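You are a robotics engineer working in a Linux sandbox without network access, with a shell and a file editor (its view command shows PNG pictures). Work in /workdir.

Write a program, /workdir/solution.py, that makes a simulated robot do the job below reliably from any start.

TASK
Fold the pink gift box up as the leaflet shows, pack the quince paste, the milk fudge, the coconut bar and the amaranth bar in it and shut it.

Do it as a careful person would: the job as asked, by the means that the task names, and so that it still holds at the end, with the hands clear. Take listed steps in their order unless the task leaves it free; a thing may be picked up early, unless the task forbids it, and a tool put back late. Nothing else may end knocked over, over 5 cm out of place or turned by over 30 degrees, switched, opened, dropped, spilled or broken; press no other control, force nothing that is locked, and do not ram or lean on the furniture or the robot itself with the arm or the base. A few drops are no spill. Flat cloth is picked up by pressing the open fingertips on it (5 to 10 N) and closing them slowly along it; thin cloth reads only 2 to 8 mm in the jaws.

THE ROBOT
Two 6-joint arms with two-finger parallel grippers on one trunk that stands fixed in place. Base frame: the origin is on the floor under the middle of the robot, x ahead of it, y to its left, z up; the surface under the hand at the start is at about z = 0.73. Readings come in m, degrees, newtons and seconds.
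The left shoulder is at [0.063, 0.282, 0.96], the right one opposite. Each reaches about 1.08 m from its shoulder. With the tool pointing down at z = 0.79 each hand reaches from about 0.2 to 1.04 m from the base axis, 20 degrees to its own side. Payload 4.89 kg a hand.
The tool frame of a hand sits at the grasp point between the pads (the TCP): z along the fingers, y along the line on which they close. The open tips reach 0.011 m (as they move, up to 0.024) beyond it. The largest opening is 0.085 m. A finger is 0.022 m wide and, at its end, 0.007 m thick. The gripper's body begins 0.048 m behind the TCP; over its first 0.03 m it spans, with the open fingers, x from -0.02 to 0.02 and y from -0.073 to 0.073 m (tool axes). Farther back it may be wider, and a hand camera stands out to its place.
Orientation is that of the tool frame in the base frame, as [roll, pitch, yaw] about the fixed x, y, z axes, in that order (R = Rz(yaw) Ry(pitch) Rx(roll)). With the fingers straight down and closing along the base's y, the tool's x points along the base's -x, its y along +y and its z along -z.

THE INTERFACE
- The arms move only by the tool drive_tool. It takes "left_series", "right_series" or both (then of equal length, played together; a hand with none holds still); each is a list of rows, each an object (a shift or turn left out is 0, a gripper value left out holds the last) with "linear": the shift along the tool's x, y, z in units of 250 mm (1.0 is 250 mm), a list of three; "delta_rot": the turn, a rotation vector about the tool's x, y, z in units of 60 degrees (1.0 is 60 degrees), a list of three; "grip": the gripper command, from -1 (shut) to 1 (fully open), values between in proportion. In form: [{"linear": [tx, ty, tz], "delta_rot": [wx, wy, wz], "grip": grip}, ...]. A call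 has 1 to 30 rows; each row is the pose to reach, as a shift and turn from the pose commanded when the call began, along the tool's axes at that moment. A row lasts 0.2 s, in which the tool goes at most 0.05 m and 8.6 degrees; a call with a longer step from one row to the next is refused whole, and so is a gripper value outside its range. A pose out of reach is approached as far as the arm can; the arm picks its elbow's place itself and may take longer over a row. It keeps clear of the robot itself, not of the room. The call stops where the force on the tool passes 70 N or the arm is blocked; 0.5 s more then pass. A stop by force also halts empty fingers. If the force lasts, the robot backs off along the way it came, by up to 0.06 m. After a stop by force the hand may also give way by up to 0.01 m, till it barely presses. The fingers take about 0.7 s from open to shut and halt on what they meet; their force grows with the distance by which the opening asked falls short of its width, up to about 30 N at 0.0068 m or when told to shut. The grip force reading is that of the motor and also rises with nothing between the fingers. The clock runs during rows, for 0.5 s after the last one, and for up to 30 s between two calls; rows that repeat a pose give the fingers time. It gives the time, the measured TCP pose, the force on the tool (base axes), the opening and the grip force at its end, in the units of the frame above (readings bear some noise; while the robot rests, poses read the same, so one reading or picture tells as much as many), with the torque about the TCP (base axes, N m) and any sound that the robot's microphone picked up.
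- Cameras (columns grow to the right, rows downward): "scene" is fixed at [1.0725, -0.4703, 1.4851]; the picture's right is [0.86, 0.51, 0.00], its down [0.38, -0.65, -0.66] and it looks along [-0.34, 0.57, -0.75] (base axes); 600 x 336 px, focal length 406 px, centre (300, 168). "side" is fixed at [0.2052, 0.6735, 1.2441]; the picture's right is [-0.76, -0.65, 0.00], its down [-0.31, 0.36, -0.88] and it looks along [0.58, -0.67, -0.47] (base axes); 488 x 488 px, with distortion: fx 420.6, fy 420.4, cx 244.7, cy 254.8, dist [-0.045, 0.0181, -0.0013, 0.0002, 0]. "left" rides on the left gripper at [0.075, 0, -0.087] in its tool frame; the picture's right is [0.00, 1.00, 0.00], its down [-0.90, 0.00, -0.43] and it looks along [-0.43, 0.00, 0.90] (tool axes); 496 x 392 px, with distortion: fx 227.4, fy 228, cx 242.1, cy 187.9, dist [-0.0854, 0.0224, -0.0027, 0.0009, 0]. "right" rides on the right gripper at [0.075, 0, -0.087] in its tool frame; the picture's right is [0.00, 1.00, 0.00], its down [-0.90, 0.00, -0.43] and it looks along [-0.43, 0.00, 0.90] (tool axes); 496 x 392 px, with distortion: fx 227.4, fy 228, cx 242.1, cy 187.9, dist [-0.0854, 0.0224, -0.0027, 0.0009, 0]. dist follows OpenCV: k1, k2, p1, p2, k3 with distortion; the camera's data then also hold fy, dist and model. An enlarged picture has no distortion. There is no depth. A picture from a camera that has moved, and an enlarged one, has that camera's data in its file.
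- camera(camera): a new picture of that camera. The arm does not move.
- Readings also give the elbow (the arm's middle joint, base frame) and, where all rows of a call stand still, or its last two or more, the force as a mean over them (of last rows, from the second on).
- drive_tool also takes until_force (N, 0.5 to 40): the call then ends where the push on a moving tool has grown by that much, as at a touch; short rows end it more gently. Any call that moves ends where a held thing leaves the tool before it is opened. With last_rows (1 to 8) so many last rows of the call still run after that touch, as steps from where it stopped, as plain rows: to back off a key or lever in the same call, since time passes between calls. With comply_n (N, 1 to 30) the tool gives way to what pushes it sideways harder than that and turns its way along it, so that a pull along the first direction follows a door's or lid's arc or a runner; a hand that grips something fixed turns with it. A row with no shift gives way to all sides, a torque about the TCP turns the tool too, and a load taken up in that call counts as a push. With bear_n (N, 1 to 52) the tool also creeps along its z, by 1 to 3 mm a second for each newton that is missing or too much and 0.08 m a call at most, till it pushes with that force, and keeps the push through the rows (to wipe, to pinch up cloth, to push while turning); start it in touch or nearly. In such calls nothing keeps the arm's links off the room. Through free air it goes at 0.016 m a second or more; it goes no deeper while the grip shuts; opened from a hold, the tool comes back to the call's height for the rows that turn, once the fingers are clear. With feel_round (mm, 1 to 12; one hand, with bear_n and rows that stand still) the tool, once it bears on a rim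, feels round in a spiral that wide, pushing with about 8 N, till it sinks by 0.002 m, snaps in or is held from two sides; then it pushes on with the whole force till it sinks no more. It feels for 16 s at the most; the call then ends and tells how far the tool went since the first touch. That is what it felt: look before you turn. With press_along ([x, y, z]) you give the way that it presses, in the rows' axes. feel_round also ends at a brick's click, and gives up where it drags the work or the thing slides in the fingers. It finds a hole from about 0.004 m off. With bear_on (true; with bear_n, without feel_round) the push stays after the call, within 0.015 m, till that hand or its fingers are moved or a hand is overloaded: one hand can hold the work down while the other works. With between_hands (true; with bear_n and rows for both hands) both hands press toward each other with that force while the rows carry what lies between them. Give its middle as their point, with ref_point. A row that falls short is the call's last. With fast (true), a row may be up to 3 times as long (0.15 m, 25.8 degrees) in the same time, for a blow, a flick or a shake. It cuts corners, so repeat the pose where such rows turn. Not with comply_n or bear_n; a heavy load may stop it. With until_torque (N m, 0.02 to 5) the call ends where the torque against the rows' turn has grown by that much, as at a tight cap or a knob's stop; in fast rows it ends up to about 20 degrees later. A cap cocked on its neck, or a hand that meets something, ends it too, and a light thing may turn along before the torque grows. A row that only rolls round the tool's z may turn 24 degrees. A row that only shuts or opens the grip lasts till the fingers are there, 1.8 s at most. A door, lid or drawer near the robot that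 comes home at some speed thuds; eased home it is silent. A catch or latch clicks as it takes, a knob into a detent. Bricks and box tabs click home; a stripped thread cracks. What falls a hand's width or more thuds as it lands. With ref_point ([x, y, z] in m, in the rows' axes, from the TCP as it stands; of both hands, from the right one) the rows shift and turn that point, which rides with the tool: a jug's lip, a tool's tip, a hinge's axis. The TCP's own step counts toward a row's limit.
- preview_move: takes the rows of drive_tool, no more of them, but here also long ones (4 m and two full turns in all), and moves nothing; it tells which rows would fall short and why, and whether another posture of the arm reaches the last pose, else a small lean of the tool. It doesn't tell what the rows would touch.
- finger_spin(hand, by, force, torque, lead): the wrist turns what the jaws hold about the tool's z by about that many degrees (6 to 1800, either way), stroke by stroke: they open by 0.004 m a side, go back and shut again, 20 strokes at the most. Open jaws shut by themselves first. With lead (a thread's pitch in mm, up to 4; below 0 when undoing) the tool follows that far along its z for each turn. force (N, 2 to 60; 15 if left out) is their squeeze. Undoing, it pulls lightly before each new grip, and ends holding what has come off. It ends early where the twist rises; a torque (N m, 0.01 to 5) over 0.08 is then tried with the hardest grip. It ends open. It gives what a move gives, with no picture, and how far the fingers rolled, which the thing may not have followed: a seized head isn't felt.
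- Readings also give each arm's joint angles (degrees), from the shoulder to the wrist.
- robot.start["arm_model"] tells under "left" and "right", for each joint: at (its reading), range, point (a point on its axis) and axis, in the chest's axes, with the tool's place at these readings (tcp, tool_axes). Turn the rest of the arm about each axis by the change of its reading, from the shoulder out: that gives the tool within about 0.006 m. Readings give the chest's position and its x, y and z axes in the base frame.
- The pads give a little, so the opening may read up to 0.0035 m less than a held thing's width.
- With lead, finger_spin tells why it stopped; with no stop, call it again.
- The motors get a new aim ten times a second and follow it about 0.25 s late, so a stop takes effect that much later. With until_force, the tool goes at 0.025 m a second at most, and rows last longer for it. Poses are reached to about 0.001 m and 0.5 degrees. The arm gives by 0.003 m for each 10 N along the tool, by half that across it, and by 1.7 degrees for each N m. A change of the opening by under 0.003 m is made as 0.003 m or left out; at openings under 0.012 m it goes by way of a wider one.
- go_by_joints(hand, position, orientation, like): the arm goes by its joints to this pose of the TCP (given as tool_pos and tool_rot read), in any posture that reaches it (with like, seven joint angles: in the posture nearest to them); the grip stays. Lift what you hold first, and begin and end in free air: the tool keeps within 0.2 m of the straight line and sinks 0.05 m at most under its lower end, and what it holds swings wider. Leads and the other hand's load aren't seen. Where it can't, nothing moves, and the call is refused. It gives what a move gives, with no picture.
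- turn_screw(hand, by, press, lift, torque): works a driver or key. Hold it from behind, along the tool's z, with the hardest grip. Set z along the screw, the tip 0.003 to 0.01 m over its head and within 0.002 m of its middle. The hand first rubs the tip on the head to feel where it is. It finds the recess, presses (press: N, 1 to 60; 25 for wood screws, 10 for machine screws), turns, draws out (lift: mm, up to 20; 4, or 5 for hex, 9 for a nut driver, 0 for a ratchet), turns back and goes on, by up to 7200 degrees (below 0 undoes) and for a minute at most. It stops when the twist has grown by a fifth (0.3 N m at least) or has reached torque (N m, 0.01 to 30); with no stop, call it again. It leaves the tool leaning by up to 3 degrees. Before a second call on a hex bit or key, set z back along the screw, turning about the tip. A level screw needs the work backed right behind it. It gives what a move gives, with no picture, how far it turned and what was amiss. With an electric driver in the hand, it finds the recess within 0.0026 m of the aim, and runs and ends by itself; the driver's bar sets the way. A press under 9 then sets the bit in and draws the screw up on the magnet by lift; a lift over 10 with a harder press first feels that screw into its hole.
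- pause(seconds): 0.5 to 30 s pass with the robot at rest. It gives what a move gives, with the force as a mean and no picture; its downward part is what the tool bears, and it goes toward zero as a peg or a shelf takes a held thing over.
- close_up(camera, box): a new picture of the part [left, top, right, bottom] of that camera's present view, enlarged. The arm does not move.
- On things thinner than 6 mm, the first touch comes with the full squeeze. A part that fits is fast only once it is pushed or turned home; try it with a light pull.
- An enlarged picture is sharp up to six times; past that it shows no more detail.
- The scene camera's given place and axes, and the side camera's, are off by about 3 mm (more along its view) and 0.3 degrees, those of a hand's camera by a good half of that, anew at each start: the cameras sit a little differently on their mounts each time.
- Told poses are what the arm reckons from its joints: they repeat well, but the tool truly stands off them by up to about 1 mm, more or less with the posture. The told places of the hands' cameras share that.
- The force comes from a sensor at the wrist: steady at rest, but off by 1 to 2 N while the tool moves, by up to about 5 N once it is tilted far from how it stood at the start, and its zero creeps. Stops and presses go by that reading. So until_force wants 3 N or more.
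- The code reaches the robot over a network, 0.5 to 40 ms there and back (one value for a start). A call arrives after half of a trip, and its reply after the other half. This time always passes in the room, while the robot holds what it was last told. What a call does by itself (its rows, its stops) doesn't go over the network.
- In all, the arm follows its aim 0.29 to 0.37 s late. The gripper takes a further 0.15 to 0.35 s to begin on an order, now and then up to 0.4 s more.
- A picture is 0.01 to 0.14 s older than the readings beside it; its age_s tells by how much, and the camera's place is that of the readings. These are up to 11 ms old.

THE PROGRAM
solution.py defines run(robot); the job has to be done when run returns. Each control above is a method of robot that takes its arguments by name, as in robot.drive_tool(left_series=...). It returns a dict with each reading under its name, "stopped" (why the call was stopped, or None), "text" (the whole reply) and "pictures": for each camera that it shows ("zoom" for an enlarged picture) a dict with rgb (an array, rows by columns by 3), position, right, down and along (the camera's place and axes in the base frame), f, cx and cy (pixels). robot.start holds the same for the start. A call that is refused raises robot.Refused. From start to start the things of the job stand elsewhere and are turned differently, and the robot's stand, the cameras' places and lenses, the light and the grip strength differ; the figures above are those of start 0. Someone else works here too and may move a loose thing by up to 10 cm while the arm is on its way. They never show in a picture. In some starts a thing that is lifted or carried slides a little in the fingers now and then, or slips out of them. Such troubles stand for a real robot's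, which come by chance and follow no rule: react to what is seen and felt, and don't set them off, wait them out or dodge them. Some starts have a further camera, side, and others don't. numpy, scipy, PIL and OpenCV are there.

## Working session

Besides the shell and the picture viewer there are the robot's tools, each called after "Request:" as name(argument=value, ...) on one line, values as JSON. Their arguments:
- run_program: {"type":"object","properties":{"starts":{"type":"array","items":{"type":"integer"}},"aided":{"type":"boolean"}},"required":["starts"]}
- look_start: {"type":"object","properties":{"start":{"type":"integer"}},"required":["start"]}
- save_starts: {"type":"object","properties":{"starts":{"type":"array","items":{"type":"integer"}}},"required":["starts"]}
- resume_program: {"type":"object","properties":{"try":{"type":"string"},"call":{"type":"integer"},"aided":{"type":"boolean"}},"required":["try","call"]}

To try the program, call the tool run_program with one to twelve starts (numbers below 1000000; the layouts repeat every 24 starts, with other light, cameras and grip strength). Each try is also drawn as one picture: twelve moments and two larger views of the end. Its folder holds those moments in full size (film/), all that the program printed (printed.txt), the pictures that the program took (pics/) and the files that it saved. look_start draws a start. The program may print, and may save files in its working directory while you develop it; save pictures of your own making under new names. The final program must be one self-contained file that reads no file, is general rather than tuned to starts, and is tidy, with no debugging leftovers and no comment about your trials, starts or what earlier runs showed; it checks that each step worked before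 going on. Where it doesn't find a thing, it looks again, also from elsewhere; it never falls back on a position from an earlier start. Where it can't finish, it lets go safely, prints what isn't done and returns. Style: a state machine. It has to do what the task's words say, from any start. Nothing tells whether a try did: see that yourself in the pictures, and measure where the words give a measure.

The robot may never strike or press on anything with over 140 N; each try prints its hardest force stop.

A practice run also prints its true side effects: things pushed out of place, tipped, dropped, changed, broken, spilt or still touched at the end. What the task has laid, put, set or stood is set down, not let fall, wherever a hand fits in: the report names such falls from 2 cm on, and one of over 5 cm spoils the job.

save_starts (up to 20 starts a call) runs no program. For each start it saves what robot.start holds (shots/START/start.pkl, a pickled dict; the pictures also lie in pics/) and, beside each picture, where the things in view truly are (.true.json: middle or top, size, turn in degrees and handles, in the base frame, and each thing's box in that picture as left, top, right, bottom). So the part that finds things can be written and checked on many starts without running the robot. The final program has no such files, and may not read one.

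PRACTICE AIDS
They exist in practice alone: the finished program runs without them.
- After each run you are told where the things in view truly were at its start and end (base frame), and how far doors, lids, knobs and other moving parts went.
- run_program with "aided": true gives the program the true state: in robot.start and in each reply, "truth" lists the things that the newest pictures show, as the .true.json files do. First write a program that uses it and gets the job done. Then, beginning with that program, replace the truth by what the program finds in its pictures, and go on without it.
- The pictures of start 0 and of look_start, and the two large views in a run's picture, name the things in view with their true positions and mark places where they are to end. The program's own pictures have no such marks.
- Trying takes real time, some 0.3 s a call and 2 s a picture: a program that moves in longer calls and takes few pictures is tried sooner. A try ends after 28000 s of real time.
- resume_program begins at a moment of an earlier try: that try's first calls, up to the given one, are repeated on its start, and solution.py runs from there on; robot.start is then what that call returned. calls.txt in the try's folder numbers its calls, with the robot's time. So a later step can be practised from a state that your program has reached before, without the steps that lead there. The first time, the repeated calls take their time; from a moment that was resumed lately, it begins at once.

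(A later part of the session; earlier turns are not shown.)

Request:
run_program(starts=[10,15,18])

```text
start 10: the program ran to its end; ended at 690 s after 572 calls; force stops 0; side effects: none; picture: runs/053_start10/film.png
truly, at the start (base frame, m): pink gift box middle [0.688, -0.105, 0.731], turned -84.0 degrees; quince paste middle [0.919, 0.088, 0.739], turned 30.0 degrees; pink gift box inside top [0.692, -0.105, 0.732], turned -84.0 degrees; milk fudge middle [0.74, -0.383, 0.739], turned 2.0 degrees; coconut bar middle [0.881, -0.323, 0.739], turned 100.0 degrees; amaranth bar middle [0.748, 0.147, 0.739], turned -9.0 degrees; pink gift box left inner wall middle [0.671, 0.062, 0.731], turned to 0.0 degrees (shut 90.0, open 0.0); pink gift box left front ear middle [0.6, -0.007, 0.731], turned to -0.0 degrees (shut 90.0, open 0.0); pink gift box left wall top middle [0.674, 0.034, 0.731], turned to 0.0 degrees (shut 90.0, open 0.0); pink gift box left outer wall middle [0.677, 0.006, 0.731], turned to -0.0 degrees (shut 90.0, open 0.0); brass wing nut middle [0.79, 0.297, 0.83], turned -90.0 degrees; pink gift box left back ear middle [0.755, 0.009, 0.731], turned to 0.0 degrees (shut 90.0, open 0.0); pink gift box front wall middle [0.61, -0.114, 0.731], turned to 0.0 degrees (shut 90.0, open 0.0); mill bridge middle [0.79, 0.361, 0.819], turned -90.0 degrees; pink gift box right inner wall middle [0.706, -0.273, 0.731], turned to 0.0 degrees (shut 90.0, open 0.0); pink gift box right front ear middle [0.622, -0.219, 0.731], turned to -0.0 degrees (shut 90.0, open 0.0)
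truly, at the end (base frame, m): pink gift box middle [0.688, -0.105, 0.731], turned -84.0 degrees; quince paste middle [0.952, 0.13, 0.739], turned 28.0 degrees; pink gift box inside top [0.692, -0.105, 0.732], turned -84.0 degrees; milk fudge middle [0.739, -0.383, 0.739], turned 3.0 degrees; coconut bar middle [0.881, -0.323, 0.739], turned 100.0 degrees; amaranth bar middle [0.748, 0.148, 0.739], turned -9.0 degrees; pink gift box left inner wall middle [0.671, 0.062, 0.731], turned to 0.0 degrees (shut 90.0, open 0.0); brass wing nut middle [0.79, 0.297, 0.83], turned -90.0 degrees; pink gift box right inner wall middle [0.706, -0.273, 0.731], turned to 0.0 degrees (shut 90.0, open 0.0); pink gift box right front ear middle [0.622, -0.219, 0.731], turned to -0.0 degrees (shut 90.0, open 0.0); pink gift box left wall top middle [0.674, 0.034, 0.731], turned to 0.0 degrees (shut 90.0, open 0.0); pink gift box right wall top middle [0.703, -0.245, 0.731], turned to 0.0 degrees (shut 90.0, open 0.0); pink gift box left front ear middle [0.6, -0.007, 0.731], turned to -0.0 degrees (shut 90.0, open 0.0); pink gift box left outer wall middle [0.677, 0.006, 0.731], turned to -0.0 degrees (shut 90.0, open 0.0); pink gift box right outer wall middle [0.7, -0.217, 0.731], turned to -0.0 degrees (shut 90.0, open 0.0); mill bridge middle [0.79, 0.361, 0.819], turned -90.0 degrees
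truly, parts that move: pink gift box left inner wall turns from 90 (shut) to 0 (open) degrees: 0 at the start, 0 to 0 on the way, 0 at the end; pink gift box left front ear turns from 90 (shut) to 0 (open) degrees: -0 at the start, -0 to -0 on the way, -0 at the end; pink gift box left wall top turns from 90 (shut) to 0 (open) degrees: 0 at the start, 0 to 0 on the way, 0 at the end; pink gift box left outer wall turns from 90 (shut) to 0 (open) degrees: -0 at the start, -0 to -0 on the way, -0 at the end; pink gift box left back ear turns from 90 (shut) to 0 (open) degrees: 0 at the start, 0 to 0 on the way, 0 at the end; pink gift box front wall turns from 90 (shut) to 0 (open) degrees: 0 at the start, 0 to 0 on the way, 0 at the end; pink gift box right inner wall turns from 90 (shut) to 0 (open) degrees: 0 at the start, 0 to 0 on the way, 0 at the end; pink gift box right front ear turns from 90 (shut) to 0 (open) degrees: -0 at the start, -0 to -0 on the way, -0 at the end

start 15: the program ran to its end; ended at 819 s after 683 calls; force stops 0; side effects: sweet fudge broken; picture: runs/053_start15/film.png
truly, at the start (base frame, m): pink gift box middle [0.798, -0.119, 0.731], turned -105.0 degrees; quince paste middle [0.783, 0.16, 0.739], turned 129.0 degrees; pink gift box inside top [0.802, -0.121, 0.732], turned -105.0 degrees; milk fudge middle [0.823, -0.366, 0.739], turned 136.0 degrees; coconut bar middle [0.961, -0.307, 0.74], turned -51.0 degrees; amaranth bar middle [0.955, 0.03, 0.739], turned 84.0 degrees; pink gift box right inner wall middle [0.753, -0.282, 0.731], turned to 0.0 degrees (shut 90.0, open 0.0); pink gift box right wall top middle [0.761, -0.255, 0.731], turned to 0.0 degrees (shut 90.0, open 0.0); pink gift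 box right outer wall middle [0.768, -0.227, 0.731], turned to 0.0 degrees (shut 90.0, open 0.0); pink gift box right front ear middle [0.695, -0.202, 0.731], turned to -0.0 degrees (shut 90.0, open 0.0); pink gift box right back ear middle [0.845, -0.243, 0.731], turned to 0.0 degrees (shut 90.0, open 0.0); brass wing nut middle [0.84, 0.297, 0.83], turned -90.0 degrees; mill bridge middle [0.84, 0.361, 0.819], turned -90.0 degrees; pink gift box right lid wing middle [0.926, -0.255, 0.731], turned to -0.0 degrees (shut 90.0, open 0.0); pink gift box front wall middle [0.722, -0.099, 0.731], turned to -0.0 degrees (shut 90.0, open 0.0); brass wing nut middle [0.84, 0.425, 0.83], turned -90.0 degrees
truly, at the end (base frame, m): pink gift box middle [0.798, -0.119, 0.731], turned -105.0 degrees; quince paste middle [0.784, 0.159, 0.739], turned 129.0 degrees; pink gift box inside top [0.802, -0.121, 0.732], turned -105.0 degrees; milk fudge middle [0.823, -0.366, 0.739], turned 135.0 degrees; coconut bar middle [0.961, -0.307, 0.74], turned -51.0 degrees; amaranth bar middle [0.956, 0.03, 0.739], turned 84.0 degrees; pink gift box right inner wall middle [0.753, -0.282, 0.731], turned to 0.0 degrees (shut 90.0, open 0.0); brass wing nut middle [0.84, 0.297, 0.83], turned -90.0 degrees; pink gift box right wall top middle [0.761, -0.255, 0.731], turned to 0.0 degrees (shut 90.0, open 0.0); pink gift box left front ear middle [0.751, 0.004, 0.731], turned to -0.0 degrees (shut 90.0, open 0.0); pink gift box right front ear middle [0.695, -0.202, 0.731], turned to -0.0 degrees (shut 90.0, open 0.0); pink gift box right outer wall middle [0.768, -0.227, 0.731], turned to 0.0 degrees (shut 90.0, open 0.0); mill bridge middle [0.84, 0.361, 0.819], turned -90.0 degrees; pink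 gift box left inner wall middle [0.842, 0.043, 0.731], turned to 0.0 degrees (shut 90.0, open 0.0); pink gift box left wall top middle [0.835, 0.016, 0.731], turned to -0.0 degrees (shut 90.0, open 0.0); pink gift box left outer wall middle [0.828, -0.011, 0.731], turned to -0.0 degrees (shut 90.0, open 0.0)
truly, parts that move: pink gift box right inner wall turns from 90 (shut) to 0 (open) degrees: 0 at the start, 0 to 0 on the way, 0 at the end; pink gift box right wall top turns from 90 (shut) to 0 (open) degrees: 0 at the start, 0 to 0 on the way, 0 at the end; pink gift box right outer wall turns from 90 (shut) to 0 (open) degrees: 0 at the start, 0 to 0 on the way, 0 at the end; pink gift box right front ear turns from 90 (shut) to 0 (open) degrees: -0 at the start, -0 to -0 on the way, -0 at the end; pink gift box right back ear turns from 90 (shut) to 0 (open) degrees: 0 at the start, 0 to 0 on the way, 0 at the end; pink gift box right lid wing turns from 90 (shut) to 0 (open) degrees: -0 at the start, -0 to -0 on the way, -0 at the end; pink gift box front wall turns from 90 (shut) to 0 (open) degrees: -0 at the start, -0 to -0 on the way, -0 at the end; pink gift box left front ear turns from 90 (shut) to 0 (open) degrees: -0 at the start, -0 to -0 on the way, -0 at the end

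start 18: the program ran to its end; ended at 840 s after 686 calls; force stops 0; side effects: sweet quince broken; sweet fudge broken; picture: runs/053_start18/film.png
truly, at the start (base frame, m): pink gift box middle [0.732, -0.067, 0.731], turned -70.0 degrees; quince paste middle [0.734, 0.242, 0.739], turned 145.0 degrees; pink gift box inside top [0.736, -0.065, 0.732], turned -70.0 degrees; milk fudge middle [0.777, -0.282, 0.74], turned -82.0 degrees; coconut bar middle [0.928, -0.288, 0.739], turned 93.0 degrees; amaranth bar middle [0.947, 0.146, 0.739], turned 27.0 degrees; brass wing nut middle [0.79, 0.397, 0.83], turned -90.0 degrees; pink gift box left inner wall middle [0.674, 0.091, 0.731], turned to 0.0 degrees (shut 90.0, open 0.0); pink gift box right front ear middle [0.696, -0.194, 0.731], turned to -0.0 degrees (shut 90.0, open 0.0); pink gift box left wall top middle [0.684, 0.065, 0.731], turned to 0.0 degrees (shut 90.0, open 0.0); pink gift box left outer wall middle [0.693, 0.038, 0.731], turned to -0.0 degrees (shut 90.0, open 0.0); pink gift box left back ear middle [0.768, 0.06, 0.731], turned to 0.0 degrees (shut 90.0, open 0.0); pink gift box front wall middle [0.658, -0.094, 0.731], turned to 0.0 degrees (shut 90.0, open 0.0); pink gift box left front ear middle [0.622, 0.006, 0.731], turned to -0.0 degrees (shut 90.0, open 0.0); mill bridge middle [0.79, 0.461, 0.819], turned -90.0 degrees; pink gift box left lid wing middle [0.849, 0.079, 0.731], turned to 0.0 degrees (shut 90.0, open 0.0)
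truly, at the end (base frame, m): pink gift box middle [0.732, -0.066, 0.731], turned -70.0 degrees; quince paste middle [0.736, 0.241, 0.739], turned 144.0 degrees; pink gift box inside top [0.736, -0.065, 0.732], turned -70.0 degrees; milk fudge middle [0.777, -0.28, 0.74], turned -81.0 degrees; coconut bar middle [0.928, -0.288, 0.739], turned 93.0 degrees; amaranth bar middle [0.947, 0.145, 0.739], turned 27.0 degrees; pink gift box right front ear middle [0.696, -0.193, 0.731], turned to 0.0 degrees (shut 90.0, open 0.0); brass wing nut middle [0.79, 0.397, 0.83], turned -90.0 degrees; pink gift box left inner wall middle [0.674, 0.091, 0.731], turned to -0.0 degrees (shut 90.0, open 0.0); pink gift box right inner wall middle [0.791, -0.224, 0.731], turned to 0.0 degrees (shut 90.0, open 0.0); pink gift box right wall top middle [0.781, -0.198, 0.731], turned to -0.0 degrees (shut 90.0, open 0.0); pink gift box left wall top middle [0.684, 0.065, 0.731], turned to -0.0 degrees (shut 90.0, open 0.0); pink gift box right outer wall middle [0.771, -0.171, 0.731], turned to -0.0 degrees (shut 90.0, open 0.0); pink gift box front wall middle [0.658, -0.094, 0.731], turned to 0.0 degrees (shut 90.0, open 0.0); mill bridge middle [0.79, 0.461, 0.819], turned -90.0 degrees; pink gift box left outer wall middle [0.694, 0.039, 0.731], turned to 0.0 degrees (shut 90.0, open 0.0)
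truly, parts that move: pink gift box left inner wall turns from 90 (shut) to 0 (open) degrees: 0 at the start, 0 to 0 on the way, -0 at the end; pink gift box right front ear turns from 90 (shut) to 0 (open) degrees: -0 at the start, -0 to -0 on the way, 0 at the end; pink gift box left wall top turns from 90 (shut) to 0 (open) degrees: 0 at the start, 0 to 0 on the way, -0 at the end; pink gift box left outer wall turns from 90 (shut) to 0 (open) degrees: -0 at the start, -0 to -0 on the way, 0 at the end; pink gift box left back ear turns from 90 (shut) to 0 (open) degrees: 0 at the start, 0 to 0 on the way, -0 at the end; pink gift box front wall turns from 90 (shut) to 0 (open) degrees: 0 at the start, 0 to 0 on the way, 0 at the end; pink gift box left front ear turns from 90 (shut) to 0 (open) degrees: -0 at the start, -0 to -0 on the way, -0 at the end; pink gift box left lid wing turns from 90 (shut) to 0 (open) degrees: 0 at the start, 0 to 0 on the way, 0 at the end
```

```bash
cd /workdir; for d in runs/053*; do echo $d; grep -v "^#" $d/log.txt | cut -c1-260; done
```

```text
runs/053_start10
qui 58 18 | 2.5: 1.0 0.8 1.7 0.8 1.3 | 4: 1.8 1.7 1.9 1.3 1.5 | 5.3: 1.8* 1.2 2.0 2.3 1.8* | 7: 1.9 2.5 1.8 1.9 2.6* | 2.5: 0.5 0.9 1.4 1.4 1.2
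quince paste moved
mil 58 6 | 1.6: 1.7 0.3 0.4 0.3 0.0 | 2.3: 0.6 0.4 1.0 0.9 1.1 | 3.0: 1.4 1.1 0.0(13.2) 0.1 0.0 | 3.6: 1.4 0.7 0.2 0.2 0.1 | 1.6: 0.0 0.0 0.1 0.0 0.1
ama 58 6 | 1.6: 2.3 1.2 2.7 1.1 1.7 | 2.3: 2.8 2.6 2.2 2.4 2.6 | 3.0: 3.8 4.1 2.8 3.9 3.1 | 3.6: 4.7 4.9 4.8 4.1 5.0 | 1.6: 2.1(16.0) 1.6 2.0(16.3) 1.5* 1.8
[690s #287] end
runs/053_start15
qui 58 6 | 2.5: 1.8 1.1 1.0 1.2 1.8 | 4: 2.6 2.4 2.0 2.0 2.0 | 5.3: 1.3* 1.9 2.1 0.8*(4.8) 2.0 | 7: 2.9 2.6 3.1 3.1 2.4 | 2.5: 0.7 1.4 1.0 0.3 0.4
qui 34 6 | 2: 2.3 1.8 1.2 2.6 1.2 | 3: 2.1 2.1 1.5 2.9 2.4 | 4: 3.4 3.3 2.8 2.5 3.0 | 2: 1.3 1.5 2.2 1.0 0.8
mil 58 6 | 1.6: 1.2 1.1 3.5 0.8 0.1 | 2.3: 0.0 0.0 0.1 0.0 0.1 | 3.0: 0.0 0.1 0.0 0.0 0.0 | 3.6: 0.1 0.1 0.0 0.0 0.1 | 1.6: 0.1 0.1 0.1 0.1 0.0
ama 58 30 | 1.6: 2.1 0.1 0.0 0.0 0.2 | 2.3: 0.1 0.0 0.1 0.0 0.0 | 3.0: 0.1 0.0 0.0 0.1 0.1 | 3.6: 1.1 1.2 1.0 1.8 1.3 | 1.6: 0.0 0.1 0.1 0.1 0.0
[819s #328] end
runs/053_start18
qui 58 6 | 2.5: 0.7 1.5 1.1 0.6 1.1 | 4: 2.4 2.0 0.6* 1.6 2.6 | 5.3: 2.4 1.8 2.1 2.7 0.9* | 7: 2.2 2.6 1.2** 2.3 2.6 | 2.5: 1.5 0.5 0.1 0.0 0.1
qui 34 6 | 2: 1.7 1.6 0.9 1.1 0.9 | 3: 1.6 1.2* 2.1 1.4 1.4 | 4: 0.5* 0.1 0.1 0.1 0.1 | 2: 0.0 0.1 0.1 0.1 0.1
mil 58 6 | 1.6: 2.5 3.1 1.7 0.0* 0.1 | 2.3: 0.5 0.7 0.0 0.0 0.1 | 3.0: 0.5 0.4 1.3 1.4 0.9 | 3.6: 0.4* 0.6 0.3 0.0 0.1 | 1.6: 0.1 0.1 0.1 0.1 0.0
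ama 58 18 | 1.6: 1.7 4.0 5.2 4.1 4.0 | 2.3: 4.9 2.5 3.0 4.1 0.1* | 3.0: 0.1 0.1 0.1 0.0 0.1 | 3.6: 1.1 0.7 0.7 0.1 0.0 | 1.6: 0.1 0.1 0.0 0.0 0.1
[840s #331] end
```

```bash
cd /workdir && wc -l src/*.py && cat src/a_core.py
```

```text
  224 src/a_core.py
   71 src/b_card.py
  247 src/c_vision.py
  128 src/d_scene.py
  283 src/e_folds.py
  185 src/f_moves.py
  497 src/g_job.py
 1635 total
import math
import re
from collections import Counter
from enum import Enum, auto
from itertools import permutations

import cv2
import numpy as np
from scipy.spatial.transform import Rotation

HANDS = ("left", "right")
OPENING = 85.0
UP = np.array([0.0, 0.0, 1.0])
DOWN = -UP
TABLE_HEIGHT = 0.73
ARM_REACH = 0.905


class Setback(Exception):
    """A step could not be carried out."""


def sin(degrees):
    return math.sin(math.radians(degrees))


def cos(degrees):
    return math.cos(math.radians(degrees))


def unit(vector):
    vector = np.asarray(vector, float)
    return vector / np.linalg.norm(vector)


def turn(axis, degrees):
    return Rotation.from_rotvec(unit(axis) * math.radians(degrees)).as_matrix()


def heading(degrees):
    return np.array([cos(degrees), sin(degrees), 0.0])


def wrapped(degrees, period=360.0):
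    return (degrees + period / 2) % period - period / 2


def attitude(tilt, toward, camera):
    """Tool axes: fingers down, camera at azimuth `camera`, then leant by `tilt` toward azimuth `toward`."""
    x = heading(camera)
    return turn(heading(toward + 90), tilt) @ np.column_stack([x, np.cross(DOWN, x), DOWN])


def tip_reach(width):
    """How far (mm) the fingertips stand out beyond the TCP at an opening."""
    return math.sqrt(58.0 ** 2 - (width / 2 - 5) ** 2) - 33.7


def tip_corners(axes, width):
    """The outer corners of the fingertips, from the middle between them."""
    half = width / 2 + 6.5
    return np.array([(x, y, 0.0) for x in (-11, 11) for y in (-half, half)]) @ axes.T


class Arms:
    """Drives the hands through waypoints (position in m, axes, opening in mm or None) of the base frame."""

    def __init__(self, robot):
        self.robot = robot
        self.reading = robot.start
        self.clicks = 0
        self.aim = {hand: self.pose(hand) for hand in HANDS}
        self.shoulders = {hand: np.add(self.reading["chest position"], self.reading["arm_model"][hand]["point"][0])
                          for hand in HANDS}

    def pose(self, hand):
        angles = self.reading[hand + "_tool_rot"]
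        return np.array(self.reading[hand + "_tool_pos"], float), Rotation.from_euler("xyz", angles, True).as_matrix()

    def force(self, hand):
        return np.array(self.reading[hand + "_ft_force"], float)

    def width(self, hand):
        return self.reading[hand + "_gripper_width"] * 1000

    def squeeze(self, hand):
        return self.reading[hand + "_grip_force"]

    def settle(self, *hands):
        """In free air the measured pose is the commanded one."""
        for hand in hands:
            self.aim[hand] = self.pose(hand)

    def _steps(self, hand, way, stride, swing):
        position, axes = self.aim[hand]
        steps = []
        for goal, goal_axes, width in way:
            rotation = Rotation.from_matrix(axes.T @ goal_axes).as_rotvec()
            need = max(np.linalg.norm(goal - position) * 1000 / stride, math.degrees(np.linalg.norm(rotation)) / swing)
            count = max(1, math.ceil(need - 1e-9))
            for share in np.arange(1, count + 1) / count:
                steps.append((position + (goal - position) * share,
                              axes @ Rotation.from_rotvec(rotation * share).as_matrix(), width))
            position, axes = goal, goal_axes
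        return steps

    def _rows(self, hand, steps):
        position, axes = self.aim[hand]
        rows = []
        for goal, goal_axes, width in steps:
            row = {"linear": (axes.T @ (goal - position) / 0.25).tolist(),
                   "delta_rot": (Rotation.from_matrix(axes.T @ goal_axes).as_rotvec(degrees=True) / 60).tolist()}
            if width is not None:
                row["grip"] = float(np.clip(2 * width / OPENING - 1, -1, 1))
            rows.append(row)
        return rows

    def move(self, ways, stride=45.0, swing=8.0, watch=None, **options):
        """Plays one way for each hand named, in rows of at most `stride` mm and `swing` degrees.

        The robot also stops where it feels something leave the fingers; `watch` is called then."""
        steps = {hand: self._steps(hand, way, stride, swing) for hand, way in ways.items()}
        length = max(map(len, steps.values()))
        for series in steps.values():
            series += [series[-1]] * (length - len(series))
        for first in range(0, length, 30):
            part = {hand: series[first:first + 30] for hand, series in steps.items()}
            rows = {hand + "_series": self._rows(hand, series) for hand, series in part.items()}
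            self.reading = self.robot.drive_tool(**rows, **options)
            self.clicks += self.reading["text"].count("click")
            stopped = self.reading["stopped"]
            if stopped:
                self.settle(*ways)
                if "left the tool" not in stopped:
                    raise Setback(stopped)
                if watch:
                    watch()
                row = first + int(re.search(r"row (\d+)", self.reading["text"])[1]) - 1
                return self.move({hand: series[row:] for hand, series in steps.items()}, stride, swing, watch, **options)
            for hand, series in part.items():
                self.aim[hand] = series[-1][:2]

    def fly(self, ways, **options):
        """A move that ends in free air."""
        self.move(ways, **options)
        self.settle(*ways)
        for hand, way in ways.items():
            if np.linalg.norm(self.aim[hand][0] - way[-1][0]) > 0.01:
                raise Setback(f"the {hand} hand fell short")

    def stretch(self, hand, waypoint):
        """How far (m) a waypoint takes the wrist from the shoulder."""
        return np.linalg.norm(waypoint[0] - 0.24 * waypoint[1][..., 2] - self.shoulders[hand], axis=-1)

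    def bear(self, hand, newtons, stay=False):
        """Presses the hand straight down on what is just under it."""
        position, axes = self.aim[hand]
        options = {"bear_on": True} if stay else {}
        self.move({hand: [(position, axes, None)] * 8}, bear_n=newtons, press_along=(axes.T @ DOWN).tolist(), **options)
        self.settle(hand)

    def lift_off(self, *hands):
        """Takes the hands off what they press on."""
        self.settle(*hands)
        self.move({hand: [self.raised(hand, 22)] for hand in hands}, stride=8)
        self.settle(*hands)

    def withdraw(self, hand):
        """Draws a hand back along its fingers, then up until it is clear of everything."""
        self.settle(hand)
        position, axes = self.aim[hand]
        if position[2] < TABLE_HEIGHT + 0.26:
            back = position - 0.06 * axes[:, 2]
            self.move({hand: [(back, axes, None), (np.r_[back[:2], max(back[2], TABLE_HEIGHT + 0.26)], axes, None)]}, stride=25)
            self.settle(hand)

    def grip(self, hand, width):
        self.move({hand: [(*self.aim[hand], width)]})

    def wait(self, seconds):
        self.reading = self.robot.pause(seconds=seconds)

    def raised(self, hand, mm, width=None):
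        position, axes = self.aim[hand]
        return position + UP * mm / 1000, axes, width


class BoxFrame:
    """The box's own frame, in mm: X to its right, Y toward its lid, Z up from the table.

    With side = -1 everything is mirrored, so that one description serves both hands."""

    def __init__(self, origin, yaw, side=1):
        self.origin, self.yaw, self.side = np.asarray(origin, float), yaw, side
        self.axes = turn(UP, yaw) @ np.diag([side, 1.0, 1.0])
        self.worker, self.holder = HANDS[::-1] if side > 0 else HANDS

    def facing(self, side):
        return BoxFrame(self.origin, self.yaw, side)

    def mirror(self):
        return self.facing(-self.side)

    def to_base(self, point):
        return self.origin + np.asarray(point, float) @ self.axes.T / 1000

    def from_base(self, point):
        return (np.asarray(point, float) - self.origin) @ self.axes * 1000

    def tips(self, point, lean, width=0.0):
        """The waypoint that puts the middle between the fingertips at a point."""
        axes = self.axes @ attitude(*lean) @ np.diag([1.0, self.side, 1.0])
        return self.to_base(point) - axes[:, 2] * tip_reach(width) / 1000, axes, width

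    def corner(self, point, lean, push=DOWN, width=0.0):
        """The waypoint that puts at a point the corner or edge of the fingertips that leads along `push`."""
        corners = tip_corners(attitude(*lean), width)
        lead = corners @ unit(push)
        return self.tips(np.asarray(point, float) - corners[lead > lead.max() - 0.3].mean(0), lean, width)

    def touching(self, point, lean, push, width=0.0):
        """The waypoint at which the fingertips, centred over a point of a face, just touch it along `push`."""
        push = unit(push)
        return self.tips(np.asarray(point, float) - push * (tip_corners(attitude(*lean), width) @ push).max(), lean, width)
```

```bash
cd /workdir && cat src/f_moves.py
```

```text
# The blank is folded with its front wall over the table's near edge, where a finger can get under the card.
OVERHANG_Y, INLAND_Y = 21, 64
BLANK_MIDDLE = np.array([0.0, 45.0, 0.0])
DRAG_LEAN = (14, -40, -40)
DRAG_SPOTS = ((172, 28), (172, -28), (112, 25), (108, -76), (108, 76), (100, 172), (42, 230), (42, -80))
# Round the box the hands come low in these rectangles; a sweet behind it would be awkward to fetch.
HAND_ZONES = ((-232, 232, -60, 122), (55, 220, 212, 270), (-160, 160, 0, 420))
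FINGER_ROOM, JAW_STEP = 12, 3.1
# The share by which the jaws close past each sweet's size, for a squeeze of about 5 N, and the least that shows a hold.
SQUASH = {"quince paste": 0.155, "milk fudge": 0.07, "coconut bar": 0.05, "amaranth bar": 0.07}
FIRM = 0.5
BACK_ROW, FRONT_ROW, SLOT_X = 24.5, -16.5, 35
# For the back row the hand leans further, away from the standing lid.
PACKING_TILTS = (20, 6)


def footprint(frame, *bounds):
    return frame.to_base(edge_points(rectangle(*bounds))[0])


def choose_site(table):
    """The place on the near edge that has most room either side, as the hand nearer to it sees it."""
    room = table.grid.gauge(table.behind_edge & ~table.bare)
    yaw = -90 - math.degrees(math.atan(table.edge[0]))
    sites = [BoxFrame((np.polyval(table.edge, y) + OVERHANG_Y / 1000, y, TABLE_HEIGHT), yaw, 1 if y < 0.025 else -1)
             for y in np.arange(-0.15, 0.151, 0.005)]
    return max(sites, key=lambda site: min(room(footprint(site, -285, 285, 0, 215)), 50) - abs(site.origin[1]))


def drag_plan(box, site):
    """The poses through which the blank is dragged. Large turns are made where it lies well on the table."""
    angle = wrapped(site.yaw - box.yaw)
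    count = max(1, math.ceil(abs(angle) / 50))
    poses = [box]
    for stage in range(1, count):
        yaw = box.yaw + angle * stage / count
        poses.append(BoxFrame(site.to_base((0, 135, 0)) - turn(UP, yaw) @ BLANK_MIDDLE / 1000, yaw))
    return poses + [site.facing(1)]


def between(first, last, share):
    """The blank's pose part of the way through a drag."""
    yaw = first.yaw + wrapped(last.yaw - first.yaw) * share
    middle = first.to_base(BLANK_MIDDLE) * (1 - share) + last.to_base(BLANK_MIDDLE) * share
    return BoxFrame(middle - turn(UP, yaw) @ BLANK_MIDDLE / 1000, yaw)


def swept_outlines(poses):
    return [outline for first, last in zip(poses, poses[1:]) for share in np.linspace(0, 1, 15)
            for outline in folded(between(first, last, share), {}, OUTLINES).values()]


def drag_holds(arms, table, first, last, flat):
    """Where each hand is to press for a drag: on small outer panels that lie flat, as far apart as can be."""
    middle = BoxFrame(first.origin, -90 - wrapped(last.yaw - first.yaw) / 2)
    spots = np.array([(side * x, y, 0.0) for x, y in DRAG_SPOTS for side in (1, -1) if flat or y < 0])
    starts, ends = first.to_base(spots), last.to_base(spots)
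    holds, faults = {}, {}
    for frame in (middle, middle.mirror()):
        holds[frame.worker] = [BoxFrame(start, frame.yaw, frame.side).corner((0, 0, 0), DRAG_LEAN) for start in starts]
        stretch = np.array([arms.stretch(frame.worker, hold) for hold in holds[frame.worker]])
        faults[frame.worker] = (stretch > ARM_REACH - 0.02) | (np.minimum(table.inland(starts), table.inland(ends)) < 25)
    crossed = np.minimum(starts[:, None, 1] - starts[:, 1], ends[:, None, 1] - ends[:, 1]) < 0.17
    span = np.linalg.norm(spots[:, None] - spots, axis=2) * ~(crossed | faults["left"][:, None] | faults["right"])
    if not span.any():
        raise Setback("the blank is out of reach")
    return {hand: holds[hand][index] for hand, index in zip(HANDS, np.unravel_index(span.argmax(), span.shape))}


def hover(arms, holds, height):
    arms.fly({hand: [(position + UP * height / 1000, axes, 0)] for hand, (position, axes, _) in holds.items()})


def drag_blank(arms, holds, first, last):
    """Both hands press on the blank and slide it from one pose to the other."""
    hover(arms, holds, 6)
    pressing = {"bear_n": 10, "press_along": (attitude(*DRAG_LEAN).T @ DOWN).tolist()}
    arms.move({hand: [(*arms.aim[hand], None)] * 8 for hand in HANDS}, **pressing)
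    arms.settle(*HANDS)
    poses = [between(first, last, share) for share in np.linspace(0, 1, 17)[1:]]
    arms.move({hand: [(pose.to_base(first.from_base(position)), pose.axes @ first.axes.T @ axes, None) for pose in poses]
               for hand, (position, axes) in arms.aim.items()}, **pressing)
    arms.lift_off(*HANDS)
    arms.fly({hand: [arms.raised(hand, 50)] for hand in HANDS})


class Grip(BoxFrame):
    """A way to take a sweet, by its ends or across. The jaws close along X; the hand leans toward its camera, at -Y."""

    def __init__(self, origin, yaw, hand, span, tilt):
        super().__init__(origin, yaw)
        self.hand, self.span, self.tilt = hand, span, tilt

    def at(self, height, width=None):
        """The waypoint with the jaws this far open, or holding the sweet."""
        return *self.tips((0, 0, height + 8), (self.tilt, -90, -90), width or self.span)[:2], width

    def open_at(self, height):
        return self.at(height, self.span + 2 * FINGER_ROOM)

    def moved(self, origin, yaw):
        return Grip(origin, yaw, self.hand, self.span, self.tilt)

    def leaning(self, tilt):
        return Grip(self.origin, self.yaw, self.hand, self.span, tilt)

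    def fingers(self):
        return footprint(self, -self.span / 2 - FINGER_ROOM - 8, self.span / 2 + FINGER_ROOM + 8, -16, 13)

    def body(self):
        """The ground under the knuckles and the camera."""
        return np.vstack([footprint(self, -73, 73, -25 - self.tilt, 20), footprint(self, -22, 22, -100 - 2 * self.tilt, 0)])

    def sweep(self):
        """The ground under them while the camera turns toward the robot."""
        return np.vstack([self.moved(self.origin, yaw).body() for yaw in np.linspace(self.yaw, -90, 7)])


def grips_on(sweet, hands, tilts, spans=(SWEET_LENGTH, SWEET_WIDTH)):
    """The grips on a sweet that do not have the camera on the far side."""
    yaws = [(wrapped(sweet.yaw + 90 * (span < SWEET_LENGTH) + half + 90) - 90, span) for span in spans for half in (0, 180)]
    return [Grip(sweet.origin, yaw, hand, span, tilt)
            for yaw, span in yaws if abs(yaw + 90) < 105 for hand in hands for tilt in tilts]


def close_on_sweet(arms, grip, name):
    """Takes the sweet; tells whether it is between the pads. A quick squeeze dents it, so the jaws take short steps."""
    first, *widths = np.arange(grip.span * (1 - SQUASH[name]), grip.span + 2 * JAW_STEP, JAW_STEP)[::-1]
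    arms.fly({grip.hand: [grip.open_at(0)]}, stride=16)
    arms.move({grip.hand: [grip.at(0, first)] * 3})
    for width in widths:
        arms.grip(grip.hand, width)
        arms.wait(0.5)
    return arms.squeeze(grip.hand) > FIRM


def carry(arms, hand, way, **options):
    def watch():
        if arms.squeeze(hand) < FIRM:
            raise Setback("the sweet has slipped out of the fingers")

    arms.fly({hand: way}, watch=watch, **options)
    watch()


def set_down(arms, grip):
    """Sets the sweet on the table under the hand. If it seems to be gone, the fingers open just clear of where it may lie."""
    height = 0.5 if arms.squeeze(grip.hand) > FIRM else 16
    arms.fly({grip.hand: [grip.at(height)]}, stride=14)
    arms.move({grip.hand: [grip.open_at(height)] * 2})
    arms.fly({grip.hand: [grip.open_at(90)]})


def put_back(arms, grip, way):
    """Goes back along the way of a sweet and sets it down where it was taken."""
    arms.settle(grip.hand)
    nearest = np.argmin([np.linalg.norm(waypoint[0] - arms.aim[grip.hand][0]) for waypoint in way])
    arms.fly({grip.hand: way[:max(nearest, 1)][::-1]})
    set_down(arms, grip)


def in_box(grip, box, x, y, z, roll=0):
    """A waypoint for a hand with a sweet. Rolling it keeps its knuckles off the side wall."""
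    position, axes, _ = box.tips((x, y, z), (grip.tilt, -90, -90), SWEET_LENGTH)
    tips, rolled = box.to_base((x, y, z)), turn(box.axes[:, 1], -roll * box.side)
    return tips + rolled @ (position - tips), rolled @ axes, None


def way_to_box(grip, box, row):
    """Low over the table and well outside the wing, then in over the side wall."""
    x, y, _ = box.from_base(grip.origin)
    side = math.copysign(1, x)
    stations = (side * max(abs(x), 225), y, 40), (side * 225, -10, 45), (side * 160, -15, 80), (SLOT_X, row - 15, 82, 6)
    return [grip.at(30), *(in_box(grip, box, *station) for station in stations)]


def way_into_box(grip, box, row, floor):
    return [in_box(grip, box, SLOT_X, row, z, 11) for z in (50, floor + 14.2)]


def release_in_box(arms, grip, box, row):
    arms.grip(grip.hand, SWEET_LENGTH + 5)
    arms.fly({grip.hand: [in_box(grip, box, 28, row - 5, 60, 11), box.tips((SLOT_X, -5, 125), (6, -90, -90), SWEET_LENGTH + 5)]})
```

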